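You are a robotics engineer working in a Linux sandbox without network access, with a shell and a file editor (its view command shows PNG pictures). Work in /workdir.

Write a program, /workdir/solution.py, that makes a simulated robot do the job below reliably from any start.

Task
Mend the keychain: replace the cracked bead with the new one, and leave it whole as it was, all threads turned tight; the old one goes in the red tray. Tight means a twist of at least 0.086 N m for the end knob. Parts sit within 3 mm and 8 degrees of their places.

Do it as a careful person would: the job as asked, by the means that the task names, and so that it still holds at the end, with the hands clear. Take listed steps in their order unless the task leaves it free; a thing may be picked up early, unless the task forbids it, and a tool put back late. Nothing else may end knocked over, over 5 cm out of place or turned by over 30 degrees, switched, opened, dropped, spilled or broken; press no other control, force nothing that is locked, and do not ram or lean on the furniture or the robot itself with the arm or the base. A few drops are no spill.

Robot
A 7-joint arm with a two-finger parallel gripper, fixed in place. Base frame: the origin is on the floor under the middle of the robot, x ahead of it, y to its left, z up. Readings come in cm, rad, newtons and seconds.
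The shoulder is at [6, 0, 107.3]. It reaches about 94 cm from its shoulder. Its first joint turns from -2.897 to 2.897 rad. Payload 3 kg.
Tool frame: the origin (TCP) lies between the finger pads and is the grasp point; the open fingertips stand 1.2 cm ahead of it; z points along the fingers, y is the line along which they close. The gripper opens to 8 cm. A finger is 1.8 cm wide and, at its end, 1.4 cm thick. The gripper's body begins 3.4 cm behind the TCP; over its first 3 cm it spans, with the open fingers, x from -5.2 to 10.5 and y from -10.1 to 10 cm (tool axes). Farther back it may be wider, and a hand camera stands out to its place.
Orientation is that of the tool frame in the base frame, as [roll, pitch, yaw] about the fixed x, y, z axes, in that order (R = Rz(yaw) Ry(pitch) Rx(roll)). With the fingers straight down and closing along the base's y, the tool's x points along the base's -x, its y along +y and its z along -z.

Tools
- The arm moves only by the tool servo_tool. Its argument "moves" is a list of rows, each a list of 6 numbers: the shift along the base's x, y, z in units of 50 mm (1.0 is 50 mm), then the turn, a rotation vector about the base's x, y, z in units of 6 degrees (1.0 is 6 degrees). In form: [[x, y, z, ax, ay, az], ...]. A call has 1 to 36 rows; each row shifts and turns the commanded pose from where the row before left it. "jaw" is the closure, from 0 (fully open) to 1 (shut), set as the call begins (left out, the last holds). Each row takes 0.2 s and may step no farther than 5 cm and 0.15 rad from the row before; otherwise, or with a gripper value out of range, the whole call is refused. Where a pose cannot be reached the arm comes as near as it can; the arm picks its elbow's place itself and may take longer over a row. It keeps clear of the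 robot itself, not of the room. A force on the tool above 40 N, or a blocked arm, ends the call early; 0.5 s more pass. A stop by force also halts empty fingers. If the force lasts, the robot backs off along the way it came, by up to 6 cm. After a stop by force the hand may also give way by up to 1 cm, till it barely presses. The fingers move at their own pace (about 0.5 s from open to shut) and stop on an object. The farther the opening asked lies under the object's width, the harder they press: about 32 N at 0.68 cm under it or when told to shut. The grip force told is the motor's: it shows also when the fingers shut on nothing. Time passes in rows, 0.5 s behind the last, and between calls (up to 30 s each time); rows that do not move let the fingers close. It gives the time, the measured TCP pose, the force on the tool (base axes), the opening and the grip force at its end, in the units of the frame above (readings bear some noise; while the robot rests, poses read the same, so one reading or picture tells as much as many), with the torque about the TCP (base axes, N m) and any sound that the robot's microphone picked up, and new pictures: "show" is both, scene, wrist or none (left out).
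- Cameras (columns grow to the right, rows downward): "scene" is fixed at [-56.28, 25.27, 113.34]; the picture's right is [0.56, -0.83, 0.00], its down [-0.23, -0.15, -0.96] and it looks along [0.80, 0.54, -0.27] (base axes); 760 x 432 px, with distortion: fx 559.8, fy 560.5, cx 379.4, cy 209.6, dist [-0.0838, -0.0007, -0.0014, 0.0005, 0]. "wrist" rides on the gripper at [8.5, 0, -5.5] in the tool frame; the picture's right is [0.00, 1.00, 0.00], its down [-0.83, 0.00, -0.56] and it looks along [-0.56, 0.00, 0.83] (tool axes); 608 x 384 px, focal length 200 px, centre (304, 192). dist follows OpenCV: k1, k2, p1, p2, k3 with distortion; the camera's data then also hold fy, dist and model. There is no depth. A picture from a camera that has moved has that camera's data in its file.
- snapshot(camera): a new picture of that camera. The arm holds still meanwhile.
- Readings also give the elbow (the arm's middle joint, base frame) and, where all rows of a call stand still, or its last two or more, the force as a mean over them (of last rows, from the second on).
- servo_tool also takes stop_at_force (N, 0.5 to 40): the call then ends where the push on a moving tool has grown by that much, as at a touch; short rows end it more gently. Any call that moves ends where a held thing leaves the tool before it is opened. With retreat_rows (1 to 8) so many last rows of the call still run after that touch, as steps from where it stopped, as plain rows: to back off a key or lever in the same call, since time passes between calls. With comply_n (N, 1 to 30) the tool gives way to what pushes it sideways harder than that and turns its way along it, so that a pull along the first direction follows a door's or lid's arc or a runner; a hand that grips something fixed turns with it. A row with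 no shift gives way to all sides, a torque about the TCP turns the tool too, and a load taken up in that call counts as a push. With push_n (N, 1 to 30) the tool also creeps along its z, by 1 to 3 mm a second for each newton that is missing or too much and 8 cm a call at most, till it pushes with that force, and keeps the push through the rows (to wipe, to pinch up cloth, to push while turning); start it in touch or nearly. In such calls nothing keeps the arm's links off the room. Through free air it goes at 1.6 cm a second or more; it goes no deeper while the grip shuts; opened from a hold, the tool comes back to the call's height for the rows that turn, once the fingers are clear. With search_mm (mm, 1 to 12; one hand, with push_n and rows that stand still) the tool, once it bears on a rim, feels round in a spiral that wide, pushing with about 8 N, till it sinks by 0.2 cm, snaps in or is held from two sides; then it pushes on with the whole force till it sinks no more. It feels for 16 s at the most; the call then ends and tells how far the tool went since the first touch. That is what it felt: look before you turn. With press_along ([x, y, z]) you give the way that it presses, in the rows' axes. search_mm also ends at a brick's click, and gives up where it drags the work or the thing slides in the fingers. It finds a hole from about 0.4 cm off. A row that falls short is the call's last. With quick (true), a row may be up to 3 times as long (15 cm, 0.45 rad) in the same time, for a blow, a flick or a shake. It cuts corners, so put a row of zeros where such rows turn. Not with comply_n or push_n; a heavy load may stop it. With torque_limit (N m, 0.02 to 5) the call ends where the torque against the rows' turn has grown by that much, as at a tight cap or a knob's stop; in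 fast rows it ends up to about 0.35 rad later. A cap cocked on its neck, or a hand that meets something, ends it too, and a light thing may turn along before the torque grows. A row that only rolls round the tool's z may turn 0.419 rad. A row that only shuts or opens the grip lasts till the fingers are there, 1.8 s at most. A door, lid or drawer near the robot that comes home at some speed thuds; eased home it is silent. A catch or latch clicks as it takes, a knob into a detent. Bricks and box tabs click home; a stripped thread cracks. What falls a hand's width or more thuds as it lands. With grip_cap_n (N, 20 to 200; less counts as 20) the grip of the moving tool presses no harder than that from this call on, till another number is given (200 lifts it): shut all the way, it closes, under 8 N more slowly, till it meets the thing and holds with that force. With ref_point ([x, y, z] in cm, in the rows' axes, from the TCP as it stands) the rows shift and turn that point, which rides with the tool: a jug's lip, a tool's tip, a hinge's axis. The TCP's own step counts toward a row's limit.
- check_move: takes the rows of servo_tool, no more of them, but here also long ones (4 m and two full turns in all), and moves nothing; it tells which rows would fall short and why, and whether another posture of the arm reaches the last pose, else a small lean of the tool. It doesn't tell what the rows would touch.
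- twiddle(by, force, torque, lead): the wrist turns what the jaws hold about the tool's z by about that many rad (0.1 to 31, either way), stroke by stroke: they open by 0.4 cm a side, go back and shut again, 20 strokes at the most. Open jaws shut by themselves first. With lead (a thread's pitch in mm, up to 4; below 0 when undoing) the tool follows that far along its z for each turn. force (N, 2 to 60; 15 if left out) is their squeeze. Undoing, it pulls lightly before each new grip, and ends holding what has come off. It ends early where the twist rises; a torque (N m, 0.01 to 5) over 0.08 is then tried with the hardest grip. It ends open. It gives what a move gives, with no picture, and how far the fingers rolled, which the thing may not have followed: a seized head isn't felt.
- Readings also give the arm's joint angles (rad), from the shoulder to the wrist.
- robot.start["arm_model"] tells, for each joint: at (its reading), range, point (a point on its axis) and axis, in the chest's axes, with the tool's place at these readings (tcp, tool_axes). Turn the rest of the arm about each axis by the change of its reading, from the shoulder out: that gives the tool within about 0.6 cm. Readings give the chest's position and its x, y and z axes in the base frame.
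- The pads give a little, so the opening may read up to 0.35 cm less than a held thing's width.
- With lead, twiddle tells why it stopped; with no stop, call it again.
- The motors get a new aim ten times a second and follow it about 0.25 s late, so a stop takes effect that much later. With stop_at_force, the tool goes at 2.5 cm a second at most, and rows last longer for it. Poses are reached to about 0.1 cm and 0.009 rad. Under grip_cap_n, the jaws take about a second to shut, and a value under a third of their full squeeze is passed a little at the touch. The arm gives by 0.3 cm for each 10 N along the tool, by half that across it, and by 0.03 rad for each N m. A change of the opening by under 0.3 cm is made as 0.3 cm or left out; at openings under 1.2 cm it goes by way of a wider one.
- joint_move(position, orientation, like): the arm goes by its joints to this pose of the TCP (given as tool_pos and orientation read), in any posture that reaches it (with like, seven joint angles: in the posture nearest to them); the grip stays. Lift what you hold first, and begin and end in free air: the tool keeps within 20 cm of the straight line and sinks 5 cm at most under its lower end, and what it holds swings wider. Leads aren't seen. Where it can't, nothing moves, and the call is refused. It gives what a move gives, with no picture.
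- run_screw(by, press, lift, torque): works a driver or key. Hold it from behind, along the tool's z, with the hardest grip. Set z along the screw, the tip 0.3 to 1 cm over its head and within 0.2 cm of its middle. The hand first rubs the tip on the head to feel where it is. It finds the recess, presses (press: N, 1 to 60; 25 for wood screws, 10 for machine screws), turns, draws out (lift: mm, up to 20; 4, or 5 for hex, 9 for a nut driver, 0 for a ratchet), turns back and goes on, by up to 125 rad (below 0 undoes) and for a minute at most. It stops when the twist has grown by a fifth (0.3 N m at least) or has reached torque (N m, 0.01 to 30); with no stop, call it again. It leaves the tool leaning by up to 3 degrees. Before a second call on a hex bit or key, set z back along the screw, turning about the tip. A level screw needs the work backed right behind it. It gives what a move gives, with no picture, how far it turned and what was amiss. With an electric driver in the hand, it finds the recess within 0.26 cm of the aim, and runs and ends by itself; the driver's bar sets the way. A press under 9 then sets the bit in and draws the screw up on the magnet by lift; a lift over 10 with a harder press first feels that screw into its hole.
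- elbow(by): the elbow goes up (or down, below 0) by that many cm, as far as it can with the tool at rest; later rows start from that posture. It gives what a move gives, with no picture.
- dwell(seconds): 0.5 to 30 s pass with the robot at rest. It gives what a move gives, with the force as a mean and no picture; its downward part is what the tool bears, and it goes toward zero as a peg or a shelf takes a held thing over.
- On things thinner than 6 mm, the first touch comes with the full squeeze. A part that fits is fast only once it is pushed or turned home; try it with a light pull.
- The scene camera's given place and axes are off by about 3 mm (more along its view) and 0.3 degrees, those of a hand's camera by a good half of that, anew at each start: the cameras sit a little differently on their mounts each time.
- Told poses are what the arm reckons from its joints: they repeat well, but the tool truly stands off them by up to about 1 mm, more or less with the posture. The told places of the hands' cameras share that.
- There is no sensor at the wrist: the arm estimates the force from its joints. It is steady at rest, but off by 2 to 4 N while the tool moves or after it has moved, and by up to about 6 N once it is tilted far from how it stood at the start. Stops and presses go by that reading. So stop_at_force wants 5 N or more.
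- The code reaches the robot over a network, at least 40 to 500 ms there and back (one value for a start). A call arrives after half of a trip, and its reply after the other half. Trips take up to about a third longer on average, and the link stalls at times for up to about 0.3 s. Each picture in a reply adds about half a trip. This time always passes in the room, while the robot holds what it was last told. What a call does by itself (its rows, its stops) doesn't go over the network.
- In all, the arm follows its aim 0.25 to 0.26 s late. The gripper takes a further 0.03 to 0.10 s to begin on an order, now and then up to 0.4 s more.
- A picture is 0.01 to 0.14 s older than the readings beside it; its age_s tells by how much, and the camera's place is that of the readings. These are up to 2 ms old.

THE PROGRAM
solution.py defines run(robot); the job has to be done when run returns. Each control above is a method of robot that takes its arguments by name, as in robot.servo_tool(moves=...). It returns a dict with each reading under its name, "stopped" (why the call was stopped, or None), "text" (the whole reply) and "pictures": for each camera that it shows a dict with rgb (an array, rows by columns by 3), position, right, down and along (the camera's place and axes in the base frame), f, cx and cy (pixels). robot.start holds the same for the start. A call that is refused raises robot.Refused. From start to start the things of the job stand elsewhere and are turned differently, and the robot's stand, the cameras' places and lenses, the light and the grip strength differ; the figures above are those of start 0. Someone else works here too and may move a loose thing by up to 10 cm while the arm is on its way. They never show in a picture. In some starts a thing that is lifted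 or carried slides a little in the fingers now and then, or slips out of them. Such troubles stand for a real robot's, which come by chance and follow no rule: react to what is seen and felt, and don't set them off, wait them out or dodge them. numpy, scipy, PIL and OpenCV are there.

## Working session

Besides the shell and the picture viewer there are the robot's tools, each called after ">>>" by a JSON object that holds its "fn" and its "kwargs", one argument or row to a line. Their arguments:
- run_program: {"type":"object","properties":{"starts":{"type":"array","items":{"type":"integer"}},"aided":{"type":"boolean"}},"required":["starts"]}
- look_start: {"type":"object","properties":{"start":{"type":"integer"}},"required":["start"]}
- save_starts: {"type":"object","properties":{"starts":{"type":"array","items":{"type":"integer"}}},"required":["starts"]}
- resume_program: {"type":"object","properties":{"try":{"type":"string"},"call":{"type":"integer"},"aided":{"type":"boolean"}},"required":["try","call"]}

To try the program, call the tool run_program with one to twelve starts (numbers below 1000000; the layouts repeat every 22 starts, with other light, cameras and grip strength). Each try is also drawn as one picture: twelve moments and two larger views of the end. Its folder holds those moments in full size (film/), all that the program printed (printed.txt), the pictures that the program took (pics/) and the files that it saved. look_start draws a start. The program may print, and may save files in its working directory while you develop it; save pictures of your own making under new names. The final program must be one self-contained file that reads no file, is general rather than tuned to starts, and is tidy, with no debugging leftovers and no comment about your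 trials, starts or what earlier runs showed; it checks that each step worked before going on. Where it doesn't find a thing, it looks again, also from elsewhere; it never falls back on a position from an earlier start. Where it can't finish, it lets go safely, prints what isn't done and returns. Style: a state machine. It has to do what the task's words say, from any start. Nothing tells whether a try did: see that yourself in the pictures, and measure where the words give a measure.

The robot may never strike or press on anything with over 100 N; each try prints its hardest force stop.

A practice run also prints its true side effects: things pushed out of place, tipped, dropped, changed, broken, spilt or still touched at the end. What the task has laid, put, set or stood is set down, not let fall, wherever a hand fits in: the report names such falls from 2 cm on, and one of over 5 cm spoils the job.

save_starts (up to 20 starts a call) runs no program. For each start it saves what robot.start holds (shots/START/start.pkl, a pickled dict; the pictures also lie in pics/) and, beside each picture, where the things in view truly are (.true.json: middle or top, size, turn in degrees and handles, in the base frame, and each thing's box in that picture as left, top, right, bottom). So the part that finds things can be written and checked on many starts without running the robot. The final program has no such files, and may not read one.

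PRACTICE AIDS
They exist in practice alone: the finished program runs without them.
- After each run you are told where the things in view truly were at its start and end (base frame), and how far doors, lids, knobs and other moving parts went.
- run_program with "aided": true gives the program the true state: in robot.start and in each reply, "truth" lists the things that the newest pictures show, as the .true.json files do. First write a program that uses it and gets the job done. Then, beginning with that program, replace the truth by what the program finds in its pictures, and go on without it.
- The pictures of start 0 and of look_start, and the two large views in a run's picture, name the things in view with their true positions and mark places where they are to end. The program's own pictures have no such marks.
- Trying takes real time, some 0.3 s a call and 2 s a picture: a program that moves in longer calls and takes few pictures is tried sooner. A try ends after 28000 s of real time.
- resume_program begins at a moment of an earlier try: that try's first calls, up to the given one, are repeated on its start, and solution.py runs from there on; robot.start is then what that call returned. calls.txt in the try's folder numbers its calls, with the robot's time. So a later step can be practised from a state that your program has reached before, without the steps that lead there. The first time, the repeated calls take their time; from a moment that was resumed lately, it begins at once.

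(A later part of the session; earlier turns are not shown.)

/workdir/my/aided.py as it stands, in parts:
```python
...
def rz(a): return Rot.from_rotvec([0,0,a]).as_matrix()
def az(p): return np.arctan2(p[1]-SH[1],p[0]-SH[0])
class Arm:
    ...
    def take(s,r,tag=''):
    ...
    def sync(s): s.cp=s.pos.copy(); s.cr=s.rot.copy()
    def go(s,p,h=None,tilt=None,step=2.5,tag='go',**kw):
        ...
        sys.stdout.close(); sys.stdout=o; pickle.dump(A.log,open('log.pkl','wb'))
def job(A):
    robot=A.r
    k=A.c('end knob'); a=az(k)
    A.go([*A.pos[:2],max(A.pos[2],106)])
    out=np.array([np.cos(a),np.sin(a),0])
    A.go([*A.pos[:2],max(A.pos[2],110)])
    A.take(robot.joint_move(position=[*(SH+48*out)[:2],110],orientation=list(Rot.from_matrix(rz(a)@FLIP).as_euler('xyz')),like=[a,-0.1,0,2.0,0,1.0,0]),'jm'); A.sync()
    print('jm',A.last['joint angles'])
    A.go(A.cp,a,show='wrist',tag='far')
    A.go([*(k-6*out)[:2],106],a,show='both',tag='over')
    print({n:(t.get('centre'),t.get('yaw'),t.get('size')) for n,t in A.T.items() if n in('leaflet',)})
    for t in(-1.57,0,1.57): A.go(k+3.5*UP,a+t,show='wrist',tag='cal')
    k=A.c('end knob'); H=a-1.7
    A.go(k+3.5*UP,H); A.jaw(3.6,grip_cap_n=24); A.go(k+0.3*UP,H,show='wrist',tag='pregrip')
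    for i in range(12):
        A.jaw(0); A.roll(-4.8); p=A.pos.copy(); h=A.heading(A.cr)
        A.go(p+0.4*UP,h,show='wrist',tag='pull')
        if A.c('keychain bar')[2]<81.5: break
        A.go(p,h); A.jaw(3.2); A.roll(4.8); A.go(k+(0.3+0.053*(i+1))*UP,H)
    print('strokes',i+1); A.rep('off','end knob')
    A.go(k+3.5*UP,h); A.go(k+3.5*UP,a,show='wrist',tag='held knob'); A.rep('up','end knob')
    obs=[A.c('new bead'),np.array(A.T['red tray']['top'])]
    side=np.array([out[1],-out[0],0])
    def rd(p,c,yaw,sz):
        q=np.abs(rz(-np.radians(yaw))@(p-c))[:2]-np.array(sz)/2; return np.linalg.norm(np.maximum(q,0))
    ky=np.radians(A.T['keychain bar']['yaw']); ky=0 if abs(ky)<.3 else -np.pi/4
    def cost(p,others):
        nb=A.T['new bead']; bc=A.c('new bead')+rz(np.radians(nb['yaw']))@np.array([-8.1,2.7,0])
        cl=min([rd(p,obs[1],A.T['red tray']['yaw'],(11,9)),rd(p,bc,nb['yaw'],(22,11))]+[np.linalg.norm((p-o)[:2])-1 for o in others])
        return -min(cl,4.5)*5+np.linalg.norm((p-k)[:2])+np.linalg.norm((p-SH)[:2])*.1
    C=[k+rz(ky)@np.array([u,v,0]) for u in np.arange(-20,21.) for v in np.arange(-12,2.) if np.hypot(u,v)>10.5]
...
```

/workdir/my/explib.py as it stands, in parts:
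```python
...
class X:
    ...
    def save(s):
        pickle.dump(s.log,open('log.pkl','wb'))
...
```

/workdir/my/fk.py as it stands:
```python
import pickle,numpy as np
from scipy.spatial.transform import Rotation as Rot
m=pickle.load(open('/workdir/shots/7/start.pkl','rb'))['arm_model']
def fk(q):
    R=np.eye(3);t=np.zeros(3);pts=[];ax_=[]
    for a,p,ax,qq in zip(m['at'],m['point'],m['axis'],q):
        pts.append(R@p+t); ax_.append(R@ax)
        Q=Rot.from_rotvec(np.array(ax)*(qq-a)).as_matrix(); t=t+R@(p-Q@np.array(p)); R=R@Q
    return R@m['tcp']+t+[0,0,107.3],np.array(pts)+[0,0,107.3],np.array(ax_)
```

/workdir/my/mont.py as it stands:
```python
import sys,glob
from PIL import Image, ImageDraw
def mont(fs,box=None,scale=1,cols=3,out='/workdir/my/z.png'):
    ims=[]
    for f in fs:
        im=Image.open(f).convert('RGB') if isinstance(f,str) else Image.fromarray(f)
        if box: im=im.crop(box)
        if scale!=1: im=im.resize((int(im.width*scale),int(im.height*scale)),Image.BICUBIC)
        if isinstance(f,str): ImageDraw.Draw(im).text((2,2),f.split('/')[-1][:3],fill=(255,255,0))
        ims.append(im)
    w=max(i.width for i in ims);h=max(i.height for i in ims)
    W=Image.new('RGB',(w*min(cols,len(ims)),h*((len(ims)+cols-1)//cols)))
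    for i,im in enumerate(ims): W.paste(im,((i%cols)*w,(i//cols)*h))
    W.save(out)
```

View /workdir/runs/018_start0/pics/004_wrist.png

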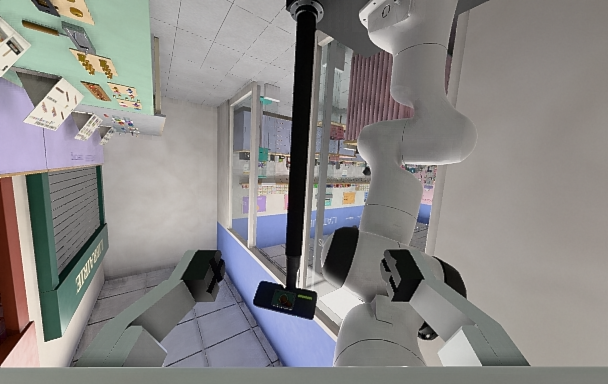

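```bash
cd /workdir; python3 -c "
import sys; sys.path.insert(0,'my')
from mont import mont
mont([f'shots/{i}/pics/000_scene.png' for i in (3,11,24,31,32,21)],scale=0.8,cols=2)
"; cat runs/018_start0/pics/004_wrist.json
```

```text
{"position": [31.87, 50.41, 114.98], "right": [0.5899, -0.8053, -0.0608], "down": [0.1364, 0.0252, 0.9903], "along": [-0.7959, -0.5925, 0.1246], "f": 199.8, "cx": 304.0, "cy": 192.0, "age_s": 0.044}
```

View /workdir/my/z.png

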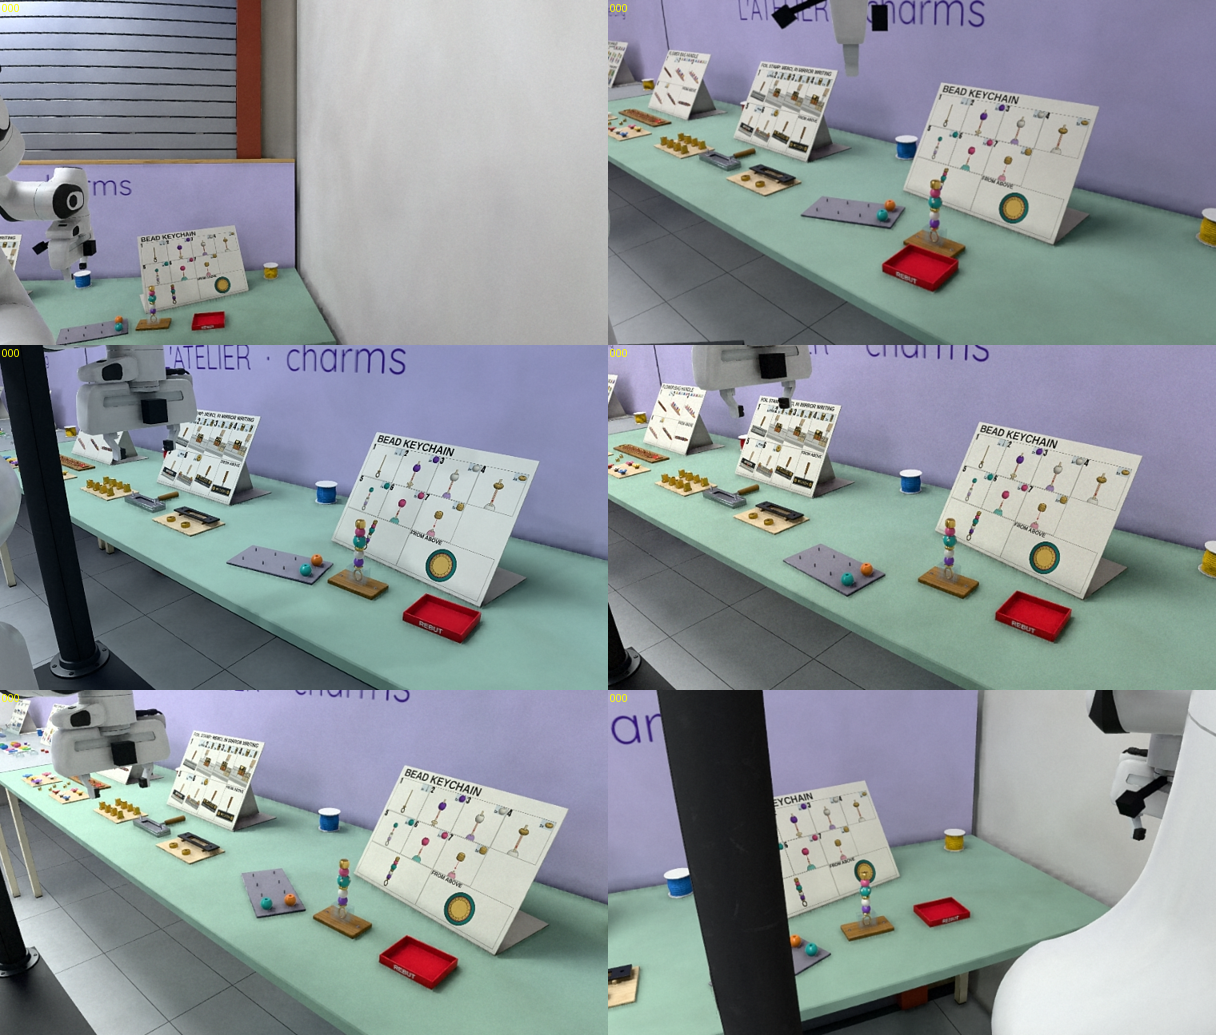

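```bash
cd /workdir; cat > my/t1.py <<'E'
import sys; sys.path.insert(0,'my')
import numpy as np,pickle,glob
from fk import fk
from PIL import Image, ImageDraw
Q={'start7':[0.923, -0.719, 1.274, 2.339, 0.752, 1.178, 1.765],'turned':[1.386, -0.377, 0.869, 2.299, 0.319, 1.115, -0.255],'front':[0.297, -1.391, 1.086, 2.314, 1.1, 1.789, -0.871],
'over':[-0.117, -1.398, 1.201, 2.011, 1.25, 1.824, -0.824],'out':[0.482, -0.621, 1.6, 1.89, 0.649, 1.3, -0.442],'f2':[0.086, -1.058, 1.395, 1.85, 1.033, 1.581, -0.651],'f3':[-0.026, -1.175, 1.328, 1.871, 1.121, 1.667, -0.691],
'raised':[1.29, -0.463, 0.824, 1.957, 0.333, 1.513, 0.312],'f4':[-0.04, -1.328, 0.843, 1.81, 1.082, 2.183, -0.634],'r20':[0.449, -1.161, 0.883, 1.901, 0.901, 2.007, -0.26],'r36':[0.764, -0.939, 0.941, 1.969, 0.733, 1.78, -0.044]}
for i in (2,39,12,20,24,27,36,22,32,34,31): Q['s%d'%i]=pickle.load(open(f'shots/{i}/start.pkl','rb'))['joint angles']
M=np.array([-16.4,16.9])
for n,q in Q.items():
    t,p,a=fk(q); w=p[4]; b=w-38.4*a[4]*np.sign(a[4]@(w-p[3]))
    d=(w-b)[:2]; L=np.linalg.norm(d); d/=L
    s=(M-b[:2])@d; side=d[0]*(M-b[:2])[1]-d[1]*(M-b[:2])[0]
    print(n.ljust(7),'b',b.round(0),'w',w.round(0),'frac %.2f'%(s/L),'z %.0f'%(b[2]+(w[2]-b[2])*s/L),'mast left by %.1f'%side, 'elb',p[3].round(0))
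E
python3 my/t1.py
```

```text
start7  b [-18.  -9. 138.] w [-25.  26. 123.] frac 0.72 z 128 mast left by -6.3 elb [-12. -10. 133.]
turned  b [ -5.  -4. 146.] w [-22.  27. 129.] frac 0.68 z 134 mast left by -0.2 elb [ -1.  -5. 139.]
front   b [-32.   1. 120.] w [-13.  33. 129.] frac 0.57 z 125 mast left by -5.2 elb [-25.  -2. 117.]
over    b [-30.  15. 118.] w [ -8.  45. 128.] frac 0.25 z 121 mast left by -10.2 elb [-24.  11. 116.]
out     b [-20.  -1. 139.] w [-31.  34. 129.] frac 0.44 z 135 mast left by -8.6 elb [-14.  -1. 133.]
f2      b [-28.   7. 128.] w [-19.  45. 129.] frac 0.31 z 128 mast left by -9.3 elb [-21.   6. 124.]
f3      b [-29.  11. 125.] w [-14.  47. 129.] frac 0.26 z 126 mast left by -9.6 elb [-22.   9. 121.]
raised  b [ -5.  -8. 146.] w [-22.  26. 144.] frac 0.71 z 144 mast left by -1.0 elb [ -2.  -7. 138.]
f4      b [-30.   9. 123.] w [-15.  36. 145.] frac 0.44 z 133 mast left by -8.2 elb [-23.   7. 120.]
r20     b [-28.  -7. 129.] w [-21.  27. 146.] frac 0.73 z 141 mast left by -6.8 elb [-21.  -6. 125.]
r36     b [-20. -12. 136.] w [-23.  25. 144.] frac 0.77 z 142 mast left by -5.7 elb [-15. -11. 130.]
s2      b [  1.   9. 146.] w [-13.  37. 125.] frac 0.47 z 137 mast left by 11.7 elb [  3.   5. 139.]
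s39     b [ -2.  13. 145.] w [-17.  42. 125.] frac 0.31 z 139 mast left by 11.3 elb [  0.   9. 138.]
s12     b [-14.  -9. 141.] w [-16.  29. 134.] frac 0.68 z 136 mast left by 1.3 elb [-10. -10. 134.]
s20     b [-16. -10. 139.] w [-19.  27. 130.] frac 0.72 z 132 mast left by -1.9 elb [-11. -11. 133.]
s24     b [-15.  -9. 140.] w [-20.  27. 125.] frac 0.72 z 129 mast left by -2.2 elb [-10. -10. 134.]
s27     b [-12. -10. 142.] w [-17.  26. 131.] frac 0.74 z 133 mast left by 0.8 elb [ -7. -11. 135.]
s36     b [-13.  -9. 141.] w [-21.  25. 125.] frac 0.73 z 129 mast left by -2.6 elb [ -8. -10. 135.]
s22     b [  2.  -4. 146.] w [ -5.  29. 127.] frac 0.73 z 132 mast left by 13.6 elb [  4.  -7. 139.]
s32     b [  1.   1. 147.] w [ -7.  32. 125.] frac 0.62 z 133 mast left by 12.9 elb [  4.  -3. 140.]
s34     b [  3.   3. 146.] w [ -8.  31. 123.] frac 0.66 z 131 mast left by 13.1 elb [  6.  -1. 140.]
s31     b [ -2.   4. 147.] w [ -8.  39. 132.] frac 0.43 z 141 mast left by 11.8 elb [ -0.   1. 139.]
```

```bash
cd /workdir; python3 - <<'E'
src=open('my/aided.py').read()
head=src[:src.index('def job(A):')]
open('my/head.py','w').write(head)
open('solution.py','w').write(head+'''
def job(A):
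    robot=A.r
    def P(t): print(t,A.pos.round(1),A.last['joint angles'],A.last['elbow'],[l for l in A.last['text'].split('\\n') if 'reach' in l or 'meet' in l])
    def pol(a,r,z): return np.array([6+r*np.cos(a),r*np.sin(a),z])
    def arc(a1,r1,z1,n):
        a0=A.a; r0=np.hypot(*(A.pos-SH)[:2]); z0=A.pos[2]
        for k in np.arange(1,n+1)/n:
            a=a0+k*(a1-a0); A.go(pol(a,r0+k*(r1-r0),z0+k*(z1-z0)),a)
        A.a=a1
    A.a=az(A.pos); P('start')
    arc(3.1,46,110,4); P('left')
    arc(3.1,30,122,1); P('in1')
    arc(3.1,16,132,1); P('in2')
    arc(2.4,16,132,2); P('sw1')
    arc(1.5,16,132,2); P('sw2')
    arc(1.5,48,110,2); P('out')
    a=1.5
    try:
        A.take(robot.joint_move(position=list(pol(a,48,110)),orientation=list(Rot.from_matrix(rz(a)@FLIP).as_euler('xyz')),like=[a,-0.1,0,2.0,0,1.0,0]),'jm'); A.sync(); P('jm')
    except robot.Refused as e: print(e)
''')
E
sed -i 's/def az(p): return np.arctan2(p\[1\]-SH\[1\],p\[0\]-SH\[0\])/def az(p): return (np.arctan2(p[1]-SH[1],p[0]-SH[0])+2)%(2*np.pi)-2/' solution.py my/head.py; grep -n "def az" solution.py
```

```text
5:def az(p): return (np.arctan2(p[1]-SH[1],p[0]-SH[0])+2)%(2*np.pi)-2
```

>>> {"fn": "run_program", "kwargs": {
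  "starts": [7,20,27],
  "aided": true
}}

```text
start 7: the program ran to its end; ended at 22 s after 13 calls; force stops 0; side effects: none; picture: runs/019_start7/film.png
truly, at the start (base frame, cm): small bead middle [2.0, 71.5, 79.5], turned 0.0 degrees; small bead middle [2.0, 71.5, 81.2], turned 0.0 degrees; spacer bead middle [2.0, 71.5, 82.5], turned 0.0 degrees; new bead middle [-13.2, 77.1, 75.7], turned 3.0 degrees; small bead middle [2.0, 71.5, 86.0], turned 0.0 degrees; end knob middle [2.0, 71.5, 87.8], turned 0.0 degrees; cracked bead middle [2.0, 71.5, 84.1], turned 0.0 degrees; red tray top [21.0, 70.5, 74.4], turned 0.0 degrees
truly, at the end (base frame, cm): small bead middle [2.0, 71.5, 79.5], turned 0.0 degrees; small bead middle [2.0, 71.5, 81.2], turned 0.0 degrees; spacer bead middle [2.0, 71.5, 82.5], turned 0.0 degrees; new bead middle [-13.2, 77.1, 75.7], turned 3.0 degrees; small bead middle [2.0, 71.5, 86.0], turned 0.0 degrees; end knob middle [2.0, 71.5, 87.8], turned 0.0 degrees; cracked bead middle [2.0, 71.5, 84.1], turned 0.0 degrees; red tray top [21.0, 70.5, 74.4], turned 0.0 degrees; keychain bar middle [2.0, 71.5, 81.3], turned 0.0 degrees; scrap tray middle [21.0, 70.5, 74.9], turned 0.0 degrees

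start 20: the program ran to its end; ended at 13 s after 13 calls; force stops 0; side effects: none; picture: runs/019_start20/film.png
truly, at the start (base frame, cm): small bead middle [2.0, 76.5, 79.5], turned 0.0 degrees; small bead middle [2.0, 76.5, 81.2], turned 0.0 degrees; spacer bead middle [2.0, 76.5, 82.5], turned 0.0 degrees; new bead middle [-15.6, 62.3, 75.7], turned -21.0 degrees; small bead middle [2.0, 76.5, 86.0], turned 0.0 degrees; end knob middle [2.0, 76.5, 87.8], turned 0.0 degrees; cracked bead middle [2.0, 76.5, 84.1], turned 0.0 degrees; red tray top [21.0, 75.5, 74.4], turned 0.0 degrees
truly, at the end (base frame, cm): small bead middle [2.0, 76.5, 79.5], turned 0.0 degrees; small bead middle [2.0, 76.5, 81.2], turned 0.0 degrees; spacer bead middle [2.0, 76.5, 82.5], turned 0.0 degrees; new bead middle [-15.6, 62.3, 75.7], turned -21.0 degrees; small bead middle [2.0, 76.5, 86.0], turned 0.0 degrees; end knob middle [2.0, 76.5, 87.8], turned 0.0 degrees; cracked bead middle [2.0, 76.5, 84.1], turned 0.0 degrees; red tray top [21.0, 75.5, 74.4], turned 0.0 degrees

start 27: the program ran to its end; ended at 22 s after 13 calls; force stops 0; side effects: none; picture: runs/019_start27/film.png
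truly, at the start (base frame, cm): small bead middle [2.0, 66.5, 79.5], turned 0.0 degrees; small bead middle [2.0, 66.5, 81.2], turned 0.0 degrees; spacer bead middle [2.0, 66.5, 82.5], turned 0.0 degrees; new bead middle [-10.6, 59.6, 75.7], turned -4.0 degrees; small bead middle [2.0, 66.5, 86.0], turned 0.0 degrees; end knob middle [2.0, 66.5, 87.8], turned 0.0 degrees; cracked bead middle [2.0, 66.5, 84.1], turned 0.0 degrees; red tray top [21.0, 65.5, 74.4], turned 0.0 degrees
truly, at the end (base frame, cm): small bead middle [2.0, 66.5, 79.5], turned 0.0 degrees; small bead middle [2.0, 66.5, 81.2], turned 0.0 degrees; spacer bead middle [2.0, 66.5, 82.5], turned 0.0 degrees; new bead middle [-10.6, 59.6, 75.7], turned -4.0 degrees; small bead middle [2.0, 66.5, 86.0], turned 0.0 degrees; end knob middle [2.0, 66.5, 87.8], turned 0.0 degrees; cracked bead middle [2.0, 66.5, 84.1], turned 0.0 degrees; red tray top [21.0, 65.5, 74.4], turned 0.0 degrees; keychain bar middle [2.0, 66.5, 81.3], turned 0.0 degrees; scrap tray middle [21.0, 65.5, 74.9], turned 0.0 degrees; large bead middle [-10.2, 65.0, 75.7], turned -4.0 degrees
```

```bash
cd /workdir; for d in 019_start7 019_start20 019_start27; do echo == $d; cat runs/$d/notes.txt | cut -c1-260; done
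```

```text
== 019_start7
start [-26.2  34.2 102.8] [0.923, -0.719, 1.274, 2.339, 0.752, 1.178, 1.765] [-11.8, -10.41, 132.72] []
left [-39.9   1.8 110. ] [1.948, -0.583, 1.004, 2.279, 0.511, 1.246, -0.41] [4.6, -15.31, 136.09] []
in1 [-23.9   1.3 121.9] [2.197, -1.018, 0.52, 2.372, 0.443, 1.707, -0.545] [16.2, -21.11, 129.99] []
in2 [ -9.9   0.8 131.9] [2.251, -1.187, 0.229, 2.215, 0.248, 2.093, -0.635] [21.11, -21.6, 126.58] []
  off go [-1.42 -2.28 -0.02]
sw1 [ -7.2   8.5 132. ] [2.019, -1.138, 0.161, 2.225, 0.162, 2.046, -0.412] [15.79, -23.3, 127.99] ["out of reach, approached as far as the arm can: row 2 (row 2: the arm would meet the robot's body; short by 0.9 cm and 0.052 rad)"]
  off go [-7.36 -6.24 -0.01]
  off go [-14.36  -7.46  -0.02]
sw2 [ -7.2   8.5 132. ] [2.019, -1.138, 0.162, 2.225, 0.162, 2.046, -0.412] [15.8, -23.3, 127.9] ["out of reach, approached as far as the arm can: row 1 (row 1: the arm would meet the robot's body; short by 2.0 cm and 0.14 rad)"]
  off go [-15.48 -23.28  10.99]
  off go [-16.63 -39.38  21.98]
out [ -7.2   8.5 132. ] [2.019, -1.138, 0.162, 2.225, 0.162, 2.046, -0.412] [15.8, -23.3, 127.9] ["out of reach, approached as far as the arm can: row 1 (row 1: the arm would meet the robot's body; short by 2.4 cm and 0.052 rad)"]
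jm [  9.4  47.8 110. ] [1.447, -0.225, 0.049, 2.244, 0.014, 1.122, -0.009] [5.71, 0.97, 139.9] []
== 019_start20
start [-19.8  36.  109.1] [0.941, -0.766, 1.051, 2.328, 0.67, 1.323, 1.649] [-10.99, -11.09, 132.9] []
  off go [ 6.23  8.03 -0.28]
  off go [10.45 17.4  -0.52]
  off go [12.49 27.58 -0.75]
left [-27.5  29.5 109.2] [1.518, -0.482, 0.812, 2.346, 0.368, 1.168, -0.297] [-0.5, -9.3, 137.91] ["out of reach, approached as far as the arm can: row 1 (row 1: the arm would meet the robot's body; short by 2.3 cm and 0.052 rad)"]
  off go [ -3.5   28.24 -12.75]
in1 [-27.5  29.5 109.2] [1.518, -0.482, 0.812, 2.346, 0.368, 1.168, -0.297] [-0.5, -9.3, 137.91] ["out of reach, approached as far as the arm can: row 1 (row 1: the arm would meet the robot's body; short by 2.4 cm and 0.052 rad)"]
  off go [-17.49  28.82 -22.75]
in2 [-27.5  29.5 109.2] [1.518, -0.482, 0.812, 2.346, 0.368, 1.168, -0.297] [-0.5, -9.3, 137.91] ["out of reach, approached as far as the arm can: row 1 (row 1: the arm would meet the robot's body; short by 2.4 cm and 0.035 rad)"]
  off go [ -5.46  17.92 -11.38]
  off go [-21.68  18.68 -22.75]
sw1 [-27.5  29.5 109.2] [1.518, -0.482, 0.812, 2.346, 0.368, 1.168, -0.297] [-0.5, -9.3, 137.91] ["out of reach, approached as far as the arm can: row 1 (row 1: the arm would meet the robot's body; short by 2.4 cm and 0.0 rad)"]
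  off go [-22.25   1.34 -11.38]
  off go [-34.61  13.53 -22.75]
sw2 [-27.5  29.5 109.2] [1.518, -0.482, 0.812, 2.346, 0.368, 1.168, -0.297] [-0.5, -9.3, 137.91] ["out of reach, approached as far as the arm can: row 1 (row 1: the arm would meet the robot's body; short by 2.4 cm and 0.052 rad)"]
  off go [-36.75 -16.7   -0.38]
  off go [-36.88 -18.39  -0.75]
out [-27.5  29.5 109.2] [1.518, -0.482, 0.812, 2.346, 0.368, 1.168, -0.297] [-0.5, -9.3, 137.91] ["out of reach, approached as far as the arm can: row 1 (row 1: the arm would meet the robot's body; short by 2.4 cm and 0.052 rad)"]
it found no way there; nothing moved
== 019_start27
start [-18.3  35.1 109.8] [1.105, -0.682, 0.915, 2.374, 0.55, 1.276, 1.717] [-7.0, -11.31, 135.0] []
left [-40.    1.9 110. ] [1.606, -1.012, 1.134, 2.229, 0.876, 1.529, -0.691] [-0.6, -25.2, 127.0] []
in1 [-24.    1.3 122. ] [1.874, -1.197, 0.625, 2.339, 0.606, 1.864, -0.77] [9.42, -27.2, 125.11] []
in2 [ -9.9   0.7 132. ] [1.953, -1.257, 0.278, 2.196, 0.321, 2.166, -0.871] [14.19, -26.51, 124.6] []
  off go [-2.4  -3.86 -0.02]
sw1 [ -8.2   7.  132. ] [1.761, -1.204, 0.243, 2.208, 0.267, 2.112, -0.702] [9.1, -26.48, 126.1] ["out of reach, approached as far as the arm can: row 1 (row 1: the arm would meet the robot's body; short by 0.9 cm and 0.052 rad)"]
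  off go [-8.31 -7.84 -0.01]
  off go [-15.33  -9.03  -0.02]
sw2 [ -8.2   6.9 132. ] [1.761, -1.204, 0.243, 2.208, 0.267, 2.112, -0.702] [9.1, -26.48, 126.1] ["out of reach, approached as far as the arm can: row 1 (row 1: the arm would meet the robot's body; short by 2.0 cm and 0.14 rad)"]
  off go [-16.46 -24.89  10.99]
  off go [-17.6  -40.95  21.98]
out [ -8.2   6.9 132. ] [1.761, -1.204, 0.243, 2.208, 0.267, 2.112, -0.702] [9.1, -26.48, 126.1] ["out of reach, approached as far as the arm can: row 1 (row 1: the arm would meet the robot's body; short by 2.5 cm and 0.052 rad)"]
jm [  9.4  47.9 110. ] [1.443, -0.222, 0.052, 2.241, 0.014, 1.124, -0.014] [5.68, 1.12, 139.9] []
```

```bash
cd /workdir; python3 - <<'E'
head=open('my/head.py').read()
open('solution.py','w').write(head+'''
def job(A):
    robot=A.r
    def P(t): print(t,A.pos.round(1),A.last['joint angles'],A.last['elbow'],['STUCK' for l in A.last['text'].split('\\n') if 'reach' in l or 'meet' in l])
    def pol(a,r,z): return np.array([6+r*np.cos(a),r*np.sin(a),z])
    def arc(a1,r1,z1,n):
        a0=A.a; r0=np.hypot(*(A.pos-SH)[:2]); z0=A.pos[2]
        for k in np.arange(1,n+1)/n:
            a=a0+k*(a1-a0); A.go(pol(a,r0+k*(r1-r0),z0+k*(z1-z0)),a)
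        A.a=a1
    def jm():
        a=1.5
        try:
            A.take(robot.joint_move(position=list(pol(a,48,110)),orientation=list(Rot.from_matrix(rz(a)@FLIP).as_euler('xyz')),like=[a,-0.1,0,2.0,0,1.0,0]),'jm'); A.sync(); P('jm'); return True
        except robot.Refused as e: print(e)
    A.a=az(A.pos); P('start')
    if jm(): return
    A.go(pol(A.a,56,110)); P('out')
    arc(3.1,50,110,4); P('left')
    if jm(): return
    arc(3.1,30,122,1); P('in1')
    if jm(): return
    arc(3.1,16,132,1); P('in2')
    if jm(): return
    arc(2.6,14,132,2); P('sw1')
    if jm(): return
''')
E
```

```text
(no output)
```

>>> {"fn": "run_program", "kwargs": {
  "starts": [7,12,20,24,27,36]
}}

```text
start 7: the program ran to its end; ended at 18 s after 11 calls; force stops 0; side effects: none; picture: runs/020_start7/film.png
truly, at the start (base frame, cm): small bead middle [2.0, 71.5, 79.5], turned 0.0 degrees; small bead middle [2.0, 71.5, 81.2], turned 0.0 degrees; spacer bead middle [2.0, 71.5, 82.5], turned 0.0 degrees; new bead middle [-13.2, 77.1, 75.7], turned 3.0 degrees; small bead middle [2.0, 71.5, 86.0], turned 0.0 degrees; end knob middle [2.0, 71.5, 87.8], turned 0.0 degrees; cracked bead middle [2.0, 71.5, 84.1], turned 0.0 degrees; red tray top [21.0, 70.5, 74.4], turned 0.0 degrees
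truly, at the end (base frame, cm): small bead middle [2.0, 71.5, 79.5], turned 0.0 degrees; small bead middle [2.0, 71.5, 81.2], turned 0.0 degrees; spacer bead middle [2.0, 71.5, 82.5], turned 0.0 degrees; new bead middle [-13.2, 77.1, 75.7], turned 3.0 degrees; small bead middle [2.0, 71.5, 86.0], turned 0.0 degrees; end knob middle [2.0, 71.5, 87.8], turned 0.0 degrees; cracked bead middle [2.0, 71.5, 84.1], turned 0.0 degrees; red tray top [21.0, 70.5, 74.4], turned 0.0 degrees

start 12: the program ran to its end; ended at 18 s after 9 calls; force stops 0; side effects: none; picture: runs/020_start12/film.png
truly, at the start (base frame, cm): small bead middle [7.0, 66.5, 79.5], turned 0.0 degrees; small bead middle [7.0, 66.5, 81.2], turned 0.0 degrees; spacer bead middle [7.0, 66.5, 82.5], turned 0.0 degrees; new bead middle [-10.6, 59.5, 75.7], turned -27.0 degrees; small bead middle [7.0, 66.5, 86.0], turned 0.0 degrees; end knob middle [7.0, 66.5, 87.8], turned 0.0 degrees; cracked bead middle [7.0, 66.5, 84.1], turned 0.0 degrees; red tray top [26.0, 65.5, 74.4], turned 0.0 degrees
truly, at the end (base frame, cm): small bead middle [7.0, 66.5, 79.5], turned 0.0 degrees; small bead middle [7.0, 66.5, 81.2], turned 0.0 degrees; spacer bead middle [7.0, 66.5, 82.5], turned 0.0 degrees; new bead middle [-10.6, 59.5, 75.7], turned -27.0 degrees; small bead middle [7.0, 66.5, 86.0], turned 0.0 degrees; end knob middle [7.0, 66.5, 87.8], turned 0.0 degrees; cracked bead middle [7.0, 66.5, 84.1], turned 0.0 degrees; red tray top [26.0, 65.5, 74.4], turned 0.0 degrees; keychain bar middle [7.0, 66.5, 81.3], turned 0.0 degrees; large bead middle [-8.1, 64.3, 75.7], turned -27.0 degrees; scrap tray middle [26.0, 65.5, 74.9], turned 0.0 degrees

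start 20: the program ran to its end; ended at 18 s after 9 calls; force stops 0; side effects: none; picture: runs/020_start20/film.png
truly, at the start (base frame, cm): small bead middle [2.0, 76.5, 79.5], turned 0.0 degrees; small bead middle [2.0, 76.5, 81.2], turned 0.0 degrees; spacer bead middle [2.0, 76.5, 82.5], turned 0.0 degrees; new bead middle [-15.6, 62.3, 75.7], turned -21.0 degrees; small bead middle [2.0, 76.5, 86.0], turned 0.0 degrees; end knob middle [2.0, 76.5, 87.8], turned 0.0 degrees; cracked bead middle [2.0, 76.5, 84.1], turned 0.0 degrees; red tray top [21.0, 75.5, 74.4], turned 0.0 degrees
truly, at the end (base frame, cm): small bead middle [2.0, 76.5, 79.5], turned 0.0 degrees; small bead middle [2.0, 76.5, 81.2], turned 0.0 degrees; spacer bead middle [2.0, 76.5, 82.5], turned 0.0 degrees; new bead middle [-15.6, 62.3, 75.7], turned -21.0 degrees; small bead middle [2.0, 76.5, 86.0], turned 0.0 degrees; end knob middle [2.0, 76.5, 87.8], turned 0.0 degrees; cracked bead middle [2.0, 76.5, 84.1], turned 0.0 degrees; red tray top [21.0, 75.5, 74.4], turned 0.0 degrees; keychain bar middle [2.0, 76.5, 81.3], turned 0.0 degrees

start 24: the program ran to its end; ended at 19 s after 9 calls; force stops 0; side effects: none; picture: runs/020_start24/film.png
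truly, at the start (base frame, cm): small bead middle [2.0, 66.5, 79.5], turned 0.0 degrees; small bead middle [2.0, 66.5, 81.2], turned 0.0 degrees; spacer bead middle [2.0, 66.5, 82.5], turned 0.0 degrees; new bead middle [-8.7, 62.5, 75.7], turned 13.0 degrees; small bead middle [2.0, 66.5, 86.0], turned 0.0 degrees; end knob middle [2.0, 66.5, 87.8], turned 0.0 degrees; cracked bead middle [2.0, 66.5, 84.1], turned 0.0 degrees; red tray top [21.0, 65.5, 74.4], turned 0.0 degrees; bead peg board middle [-17.2, 63.2, 74.7], turned 13.0 degrees; large bead middle [-9.9, 67.7, 75.7], turned 13.0 degrees
truly, at the end (base frame, cm): small bead middle [2.0, 66.5, 79.5], turned 0.0 degrees; small bead middle [2.0, 66.5, 81.2], turned 0.0 degrees; spacer bead middle [2.0, 66.5, 82.5], turned 0.0 degrees; new bead middle [-8.7, 62.5, 75.7], turned 13.0 degrees; small bead middle [2.0, 66.5, 86.0], turned 0.0 degrees; end knob middle [2.0, 66.5, 87.8], turned 0.0 degrees; cracked bead middle [2.0, 66.5, 84.1], turned 0.0 degrees; red tray top [21.0, 65.5, 74.4], turned 0.0 degrees; keychain bar middle [2.0, 66.5, 81.3], turned 0.0 degrees; scrap tray middle [21.0, 65.5, 74.9], turned 0.0 degrees; large bead middle [-9.9, 67.7, 75.7], turned 13.0 degrees

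start 27: the program ran to its end; ended at 18 s after 9 calls; force stops 0; side effects: none; picture: runs/020_start27/film.png
truly, at the start (base frame, cm): small bead middle [2.0, 66.5, 79.5], turned 0.0 degrees; small bead middle [2.0, 66.5, 81.2], turned 0.0 degrees; spacer bead middle [2.0, 66.5, 82.5], turned 0.0 degrees; new bead middle [-10.6, 59.6, 75.7], turned -4.0 degrees; small bead middle [2.0, 66.5, 86.0], turned 0.0 degrees; end knob middle [2.0, 66.5, 87.8], turned 0.0 degrees; cracked bead middle [2.0, 66.5, 84.1], turned 0.0 degrees; red tray top [21.0, 65.5, 74.4], turned 0.0 degrees
truly, at the end (base frame, cm): small bead middle [2.0, 66.5, 79.5], turned 0.0 degrees; small bead middle [2.0, 66.5, 81.2], turned 0.0 degrees; spacer bead middle [2.0, 66.5, 82.5], turned 0.0 degrees; new bead middle [-10.6, 59.6, 75.7], turned -4.0 degrees; small bead middle [2.0, 66.5, 86.0], turned 0.0 degrees; end knob middle [2.0, 66.5, 87.8], turned 0.0 degrees; cracked bead middle [2.0, 66.5, 84.1], turned 0.0 degrees; red tray top [21.0, 65.5, 74.4], turned 0.0 degrees; keychain bar middle [2.0, 66.5, 81.3], turned 0.0 degrees; scrap tray middle [21.0, 65.5, 74.9], turned 0.0 degrees; large bead middle [-10.2, 65.0, 75.7], turned -4.0 degrees

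start 36: the program ran to its end; ended at 18 s after 9 calls; force stops 0; side effects: none; picture: runs/020_start36/film.png
truly, at the start (base frame, cm): small bead middle [7.0, 71.5, 79.5], turned 0.0 degrees; small bead middle [7.0, 71.5, 81.2], turned 0.0 degrees; spacer bead middle [7.0, 71.5, 82.5], turned 0.0 degrees; new bead middle [-5.6, 59.2, 75.7], turned 4.0 degrees; small bead middle [7.0, 71.5, 86.0], turned 0.0 degrees; end knob middle [7.0, 71.5, 87.8], turned 0.0 degrees; cracked bead middle [7.0, 71.5, 84.1], turned 0.0 degrees; red tray top [26.0, 70.5, 74.4], turned 0.0 degrees; bead peg board middle [-13.9, 61.4, 74.7], turned 4.0 degrees
truly, at the end (base frame, cm): small bead middle [7.0, 71.5, 79.5], turned 0.0 degrees; small bead middle [7.0, 71.5, 81.2], turned 0.0 degrees; spacer bead middle [7.0, 71.5, 82.5], turned 0.0 degrees; new bead middle [-5.6, 59.2, 75.7], turned 4.0 degrees; small bead middle [7.0, 71.5, 86.0], turned 0.0 degrees; end knob middle [7.0, 71.5, 87.8], turned 0.0 degrees; cracked bead middle [7.0, 71.5, 84.1], turned 0.0 degrees; red tray top [26.0, 70.5, 74.4], turned 0.0 degrees; keychain bar middle [7.0, 71.5, 81.3], turned 0.0 degrees; large bead middle [-5.9, 64.6, 75.7], turned 4.0 degrees; bead peg board middle [-13.9, 61.4, 74.7], turned 4.0 degrees
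```

```bash
cd /workdir; for d in runs/020_*; do echo == $d; cat $d/notes.txt | cut -c1-200; done
```

```text
== runs/020_start12
start [-15.9  37.8 113. ] [0.929, -0.721, 0.942, 2.274, 0.574, 1.379, 1.607] [-9.59, -9.8, 134.29] []
it found no way there; nothing moved
out [-22.   48.5 110. ] [0.278, -0.979, 1.36, 1.895, 0.944, 1.559, 1.463] [-20.5, 0.81, 126.4] []
left [-44.   2. 110.] [1.593, -0.766, 1.237, 2.131, 0.73, 1.377, -0.546] [-1.29, -20.09, 132.01] []
it found no way there; nothing moved
in1 [-24.    1.3 122. ] [2.0, -1.122, 0.593, 2.353, 0.545, 1.792, -0.684] [12.39, -25.09, 127.19] []
jm [  9.4  47.9 110. ] [1.449, -0.222, 0.051, 2.241, 0.01, 1.126, -0.007] [5.71, 1.12, 139.89] []
== runs/020_start20
start [-19.8  36.  109.1] [0.941, -0.766, 1.051, 2.328, 0.67, 1.323, 1.649] [-10.99, -11.09, 132.9] []
it found no way there; nothing moved
out [-26.6  45.6 110. ] [0.384, -0.944, 1.372, 1.899, 0.918, 1.536, 1.574] [-19.89, -1.69, 127.11] []
left [-44.   2. 110.] [1.62, -0.712, 1.236, 2.131, 0.682, 1.347, -0.515] [-0.89, -19.01, 133.0] []
it found no way there; nothing moved
in1 [-24.    1.3 122. ] [2.039, -1.098, 0.581, 2.354, 0.525, 1.775, -0.656] [13.2, -24.27, 127.91] []
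jm [  9.5  47.9 109.9] [1.431, -0.225, 0.063, 2.246, 0.016, 1.119, -0.01] [5.6, 1.1, 139.89] []
== runs/020_start24
start [-20.9  35.4 104.6] [0.983, -0.695, 1.121, 2.402, 0.674, 1.182, 1.696] [-9.89, -10.39, 133.89] []
it found no way there; nothing moved
out [-27.9  44.7 110. ] [0.4, -0.984, 1.358, 1.894, 0.949, 1.564, 1.587] [-20.5, -2.41, 126.21] []
left [-43.9   2.1 110. ] [1.606, -0.737, 1.236, 2.131, 0.709, 1.365, -0.541] [-1.09, -19.5, 132.51] []
it found no way there; nothing moved
in1 [-23.9   1.3 122. ] [2.021, -1.108, 0.585, 2.356, 0.532, 1.785, -0.67] [12.9, -24.7, 127.5] []
jm [  9.5  47.8 110. ] [1.424, -0.225, 0.068, 2.244, 0.021, 1.124, -0.016] [5.59, 1.11, 139.9] []
== runs/020_start27
start [-18.3  35.1 109.8] [1.105, -0.682, 0.915, 2.374, 0.55, 1.276, 1.717] [-7.0, -11.31, 135.0] []
it found no way there; nothing moved
out [-25.9  46.1 110. ] [0.386, -0.876, 1.396, 1.906, 0.862, 1.489, 1.59] [-18.69, -1.3, 128.61] []
left [-44.    2.  110.1] [1.653, -0.665, 1.227, 2.14, 0.641, 1.314, -0.485] [-0.31, -17.9, 133.89] []
it found no way there; nothing moved
in1 [-23.9   1.2 122. ] [2.077, -1.077, 0.567, 2.358, 0.508, 1.761, -0.625] [13.99, -23.61, 128.4] []
jm [  9.4  47.9 110. ] [1.445, -0.222, 0.052, 2.241, 0.012, 1.126, -0.01] [5.71, 1.1, 139.89] []
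== runs/020_start36
start [-23.2  33.9 104.5] [1.091, -0.62, 1.094, 2.403, 0.606, 1.134, 1.813] [-7.59, -10.1, 135.2] []
it found no way there; nothing moved
out [-30.6  42.5 110. ] [0.421, -1.119, 1.304, 1.881, 1.056, 1.665, 1.595] [-22.29, -4.0, 123.11] []
left [-44.   2. 110.] [1.524, -0.897, 1.236, 2.114, 0.834, 1.466, -0.623] [-2.89, -22.59, 129.09] []
it found no way there; nothing moved
in1 [-23.9   1.2 122. ] [1.916, -1.171, 0.614, 2.344, 0.585, 1.841, -0.74] [10.49, -26.5, 125.81] []
jm [  9.4  47.9 110. ] [1.431, -0.223, 0.065, 2.243, 0.016, 1.126, -0.014] [5.6, 1.11, 139.91] []
== runs/020_start7
start [-26.2  34.2 102.8] [0.923, -0.719, 1.274, 2.339, 0.752, 1.178, 1.765] [-11.8, -10.41, 132.72] []
it found no way there; nothing moved
out [-32.4  40.8 110.1] [0.595, -0.623, 1.477, 1.932, 0.641, 1.335, 1.876] [-13.39, -3.22, 133.38] []
left [-43.9   2.1 110. ] [1.724, -0.552, 1.199, 2.15, 0.539, 1.26, -0.421] [0.6, -14.99, 135.8] []
it found no way there; nothing moved
in1 [-23.9   1.2 122. ] [2.136, -1.045, 0.545, 2.365, 0.476, 1.735, -0.59] [15.1, -22.41, 129.27] []
it found no way there; nothing moved
in2 [ -9.9   0.7 132. ] [2.197, -1.201, 0.241, 2.211, 0.262, 2.1, -0.681] [20.01, -22.7, 126.2] []
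  ! jm 17.7 the arm was blocked; the commanded pose is now the measured one []
jm [ -8.3  14.5 133.9] [2.119, -1.108, -0.052, 2.276, 0.291, 1.784, -0.408] [19.19, -20.79, 128.78] []
```

```bash
cd /workdir; python3 - <<'E'
head=open('my/head.py').read()
open('solution.py','w').write(head+'''
def job(A):
    robot=A.r
    def P(t): print(t,A.pos.round(1),A.last['joint angles'],A.last['elbow'],['STUCK' for l in A.last['text'].split('\\n') if 'reach' in l or 'meet' in l])
    def pol(a,r,z): return np.array([6+r*np.cos(a),r*np.sin(a),z])
    def arc(a1,r1,z1,n):
        a0=A.a; r0=np.hypot(*(A.pos-SH)[:2]); z0=A.pos[2]
        for k in np.arange(1,n+1)/n:
            a=a0+k*(a1-a0); A.go(pol(a,r0+k*(r1-r0),z0+k*(z1-z0)),a)
        A.a=a1
    A.a=az(A.pos); P('start')
    A.go(pol(A.a,56,110)); P('out')
    arc(3.1,50,110,4); P('left')
    arc(3.1,30,122,1); P('in1')
    for z in (120,124,128,133):
      for r in (8,11,14,17):
        pts=[(3.1,30,122),(3.1,(30+r)/2,z),(3.1,r,z)]+[(a,r,z) for a in np.linspace(3.1,1.5,9)[1:]]+[(1.5,30,122),(1.5,48,110)]
        rows=[list((pol(*b)-pol(*a))/5)+[0,0,np.degrees(b[0]-a[0])/6] for a,b in zip(pts,pts[1:])]
        c=robot.check_move(moves=rows); print(z,r,c['text'][:230].replace('\\n',' | '))
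    print(c)
''')
E
```

```text
(no output)
```

>>> {"fn": "run_program", "kwargs": {
  "starts": [7],
  "aided": true
}}

```text
start 7: the program ran to its end; ended at 16 s after 22 calls; force stops 0; side effects: none; picture: runs/021_start7/film.png
truly, at the start (base frame, cm): small bead middle [2.0, 71.5, 79.5], turned 0.0 degrees; small bead middle [2.0, 71.5, 81.2], turned 0.0 degrees; spacer bead middle [2.0, 71.5, 82.5], turned 0.0 degrees; new bead middle [-13.2, 77.1, 75.7], turned 3.0 degrees; small bead middle [2.0, 71.5, 86.0], turned 0.0 degrees; end knob middle [2.0, 71.5, 87.8], turned 0.0 degrees; cracked bead middle [2.0, 71.5, 84.1], turned 0.0 degrees; red tray top [21.0, 70.5, 74.4], turned 0.0 degrees
truly, at the end (base frame, cm): small bead middle [2.0, 71.5, 79.5], turned 0.0 degrees; small bead middle [2.0, 71.5, 81.2], turned 0.0 degrees; spacer bead middle [2.0, 71.5, 82.5], turned 0.0 degrees; new bead middle [-13.2, 77.1, 75.7], turned 3.0 degrees; small bead middle [2.0, 71.5, 86.0], turned 0.0 degrees; end knob middle [2.0, 71.5, 87.8], turned 0.0 degrees; cracked bead middle [2.0, 71.5, 84.1], turned 0.0 degrees; red tray top [21.0, 70.5, 74.4], turned 0.0 degrees
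```

```bash
cd /workdir; for d in runs/021_*; do echo == $d; cat $d/notes.txt | cut -c1-700; done
```

```text
== runs/021_start7
start [-26.2  34.2 102.8] [0.923, -0.719, 1.274, 2.339, 0.752, 1.178, 1.765] [-11.8, -10.41, 132.72] []
out [-32.3  40.8 110. ] [0.595, -0.623, 1.477, 1.932, 0.641, 1.335, 1.876] [-13.39, -3.22, 133.38] []
left [-43.9   2.  110. ] [1.737, -0.545, 1.196, 2.152, 0.525, 1.253, -0.401] [0.7, -14.79, 135.9] []
in1 [-23.9   1.2 122. ] [2.147, -1.044, 0.543, 2.365, 0.469, 1.728, -0.576] [15.31, -22.2, 129.28] []
120 8 every row is in reach
120 11 every row is in reach
120 14 every row is in reach
120 17 every row is in reach
124 8 every row is in reach
124 11 every row is in reach
124 14 every row is in reach
124 17 would fall short: row 6, 7, 8, 9, 10 (row 6: the arm would meet the robot's body; short by 2.2 cm and 0.14 rad; another posture of the arm reaches the last pose)
128 8 every row is in reach
128 11 every row is in reach
128 14 every row is in reach
128 17 would fall short: row 5, 6, 7, 8, 9, 10, 11, 12 (row 5: the arm would meet the robot's body; short by 0.7 cm and 0.052 rad; another posture of the arm reaches the last pose)
133 8 every row is in reach
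133 11 every row is in reach
133 14 every row is in reach
133 17 would fall short: row 5, 6, 7, 8, 9, 10, 11, 12 (row 5: the arm would meet the robot's body; short by 2.3 cm and 0.14 rad; another posture of the arm reaches the last pose)
{'stopped': None, 'text': "would fall short: row 5, 6, 7, 8, 9, 10, 11, 12 (row 5: the arm would meet the robot's body; short by 2.3 cm and 0.14 rad; another posture of the arm reaches the last pose)", 'would fall short': "row 5, 6, 7, 8, 9, 10, 11, 12 (row 5: the arm would meet the robot's body; short by 2.3 cm and 0.14 rad; another posture of the arm reaches the last pose)", 'truth': [{'name': 'small bead', 'centre': [2.0, 71.5, 79.5], 'size': [2.0, 1.9, 1.7], 'yaw': 0.0, 'tilt': 0, 'foot_top_z': [78.7, 80.4]}, {'name': 'small bead', 'centre': [2.0, 71.5, 81.2], 'size': [2.0, 1.9, 1.7], 'yaw': 0.0, 'tilt': 0, 'foot_top_z': [80.4, 82.1]}, {'name': 'spacer bead', 'centre': [2.0, 71.5, 82.5],
```

```bash
cd /workdir; cat > my/ds.py <<'E'
import pickle,sys,numpy as np
from PIL import Image,ImageDraw
def load(d): return pickle.load(open(f'/workdir/runs/{d}/log.pkl','rb'))
def shots(d,cam='wrist'): return [(t,r) for t,r in load(d) if r.get('pictures') and cam in r['pictures']]
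def sheet(items,box=None,scale=1,cols=3,out='/workdir/my/z.png'):
    ims=[]
    for t,a in items:
        im=Image.fromarray(np.ascontiguousarray(a))
        if box: im=im.crop(box)
        if scale!=1: im=im.resize((int(im.width*scale),int(im.height*scale)),Image.BICUBIC)
        ImageDraw.Draw(im).text((2,2),str(t),fill=(255,255,0),stroke_width=1,stroke_fill=(0,0,0)); ims.append(im)
    w=max(i.width for i in ims);h=max(i.height for i in ims)
    W=Image.new('RGB',(w*min(cols,len(ims)),h*((len(ims)+cols-1)//cols)))
    for i,im in enumerate(ims): W.paste(im,((i%cols)*w,(i//cols)*h))
    W.save(out)
E
python3 -c "
import sys; sys.path.insert(0,'my')
from ds import *
S=shots('014_start3'); print([(i,t) for i,(t,r) in enumerate(S)])
sheet([(f'{i} {t}',r['pictures']['wrist']['rgb']) for i,(t,r) in enumerate(S) if t in('far','over','cal','held knob')],cols=2)
"
```

```text
[(0, 'start'), (1, 'far'), (2, 'over'), (3, 'cal'), (4, 'cal'), (5, 'cal'), (6, 'pregrip'), (7, 'pull'), (8, 'pull'), (9, 'pull'), (10, 'pull'), (11, 'pull'), (12, 'pull'), (13, 'pull'), (14, 'pull'), (15, 'held knob'), (16, 'carry end knob'), (17, 'low end knob'), (18, 'left end knob'), (19, 'pre pink'), (20, 'pregrip pink'), (21, 'grip pink'), (22, 'held pink'), (23, 'carry pink'), (24, 'low pink'), (25, 'left pink'), (26, 'pre cracked bead'), (27, 'pregrip cracked bead'), (28, 'grip cracked bead'), (29, 'held cracked bead'), (30, 'carry cracked bead'), (31, 'low cracked bead'), (32, 'left cracked bead'), (33, 'bare'), (34, 'above new bead'), (35, 'near new bead'), (36, 'pregrip new bead'), (37, 'grip new bead'), (38, 'held new bead'), (39, 'carry new bead'), (40, 'hover new bead'), (41, 'on new bead'), (42, 'after new'), (43, 'above pink'), (44, 'near pink'), (45, 'pregrip pink'), (46, 'grip pink'),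 (47, 'held pink'), (48, 'carry pink'), (49, 'hover pink'), (50, 'on pink'), (51, 'after pink'), (52, 'above end knob'), (53, 'near end knob'), (54, 'pregrip end knob'), (55, 'grip end knob'), (56, 'held end knob'), (57, 'carry end knob'), (58, 'hover end knob'), (59, 'on end knob'), (60, 'end')]
```

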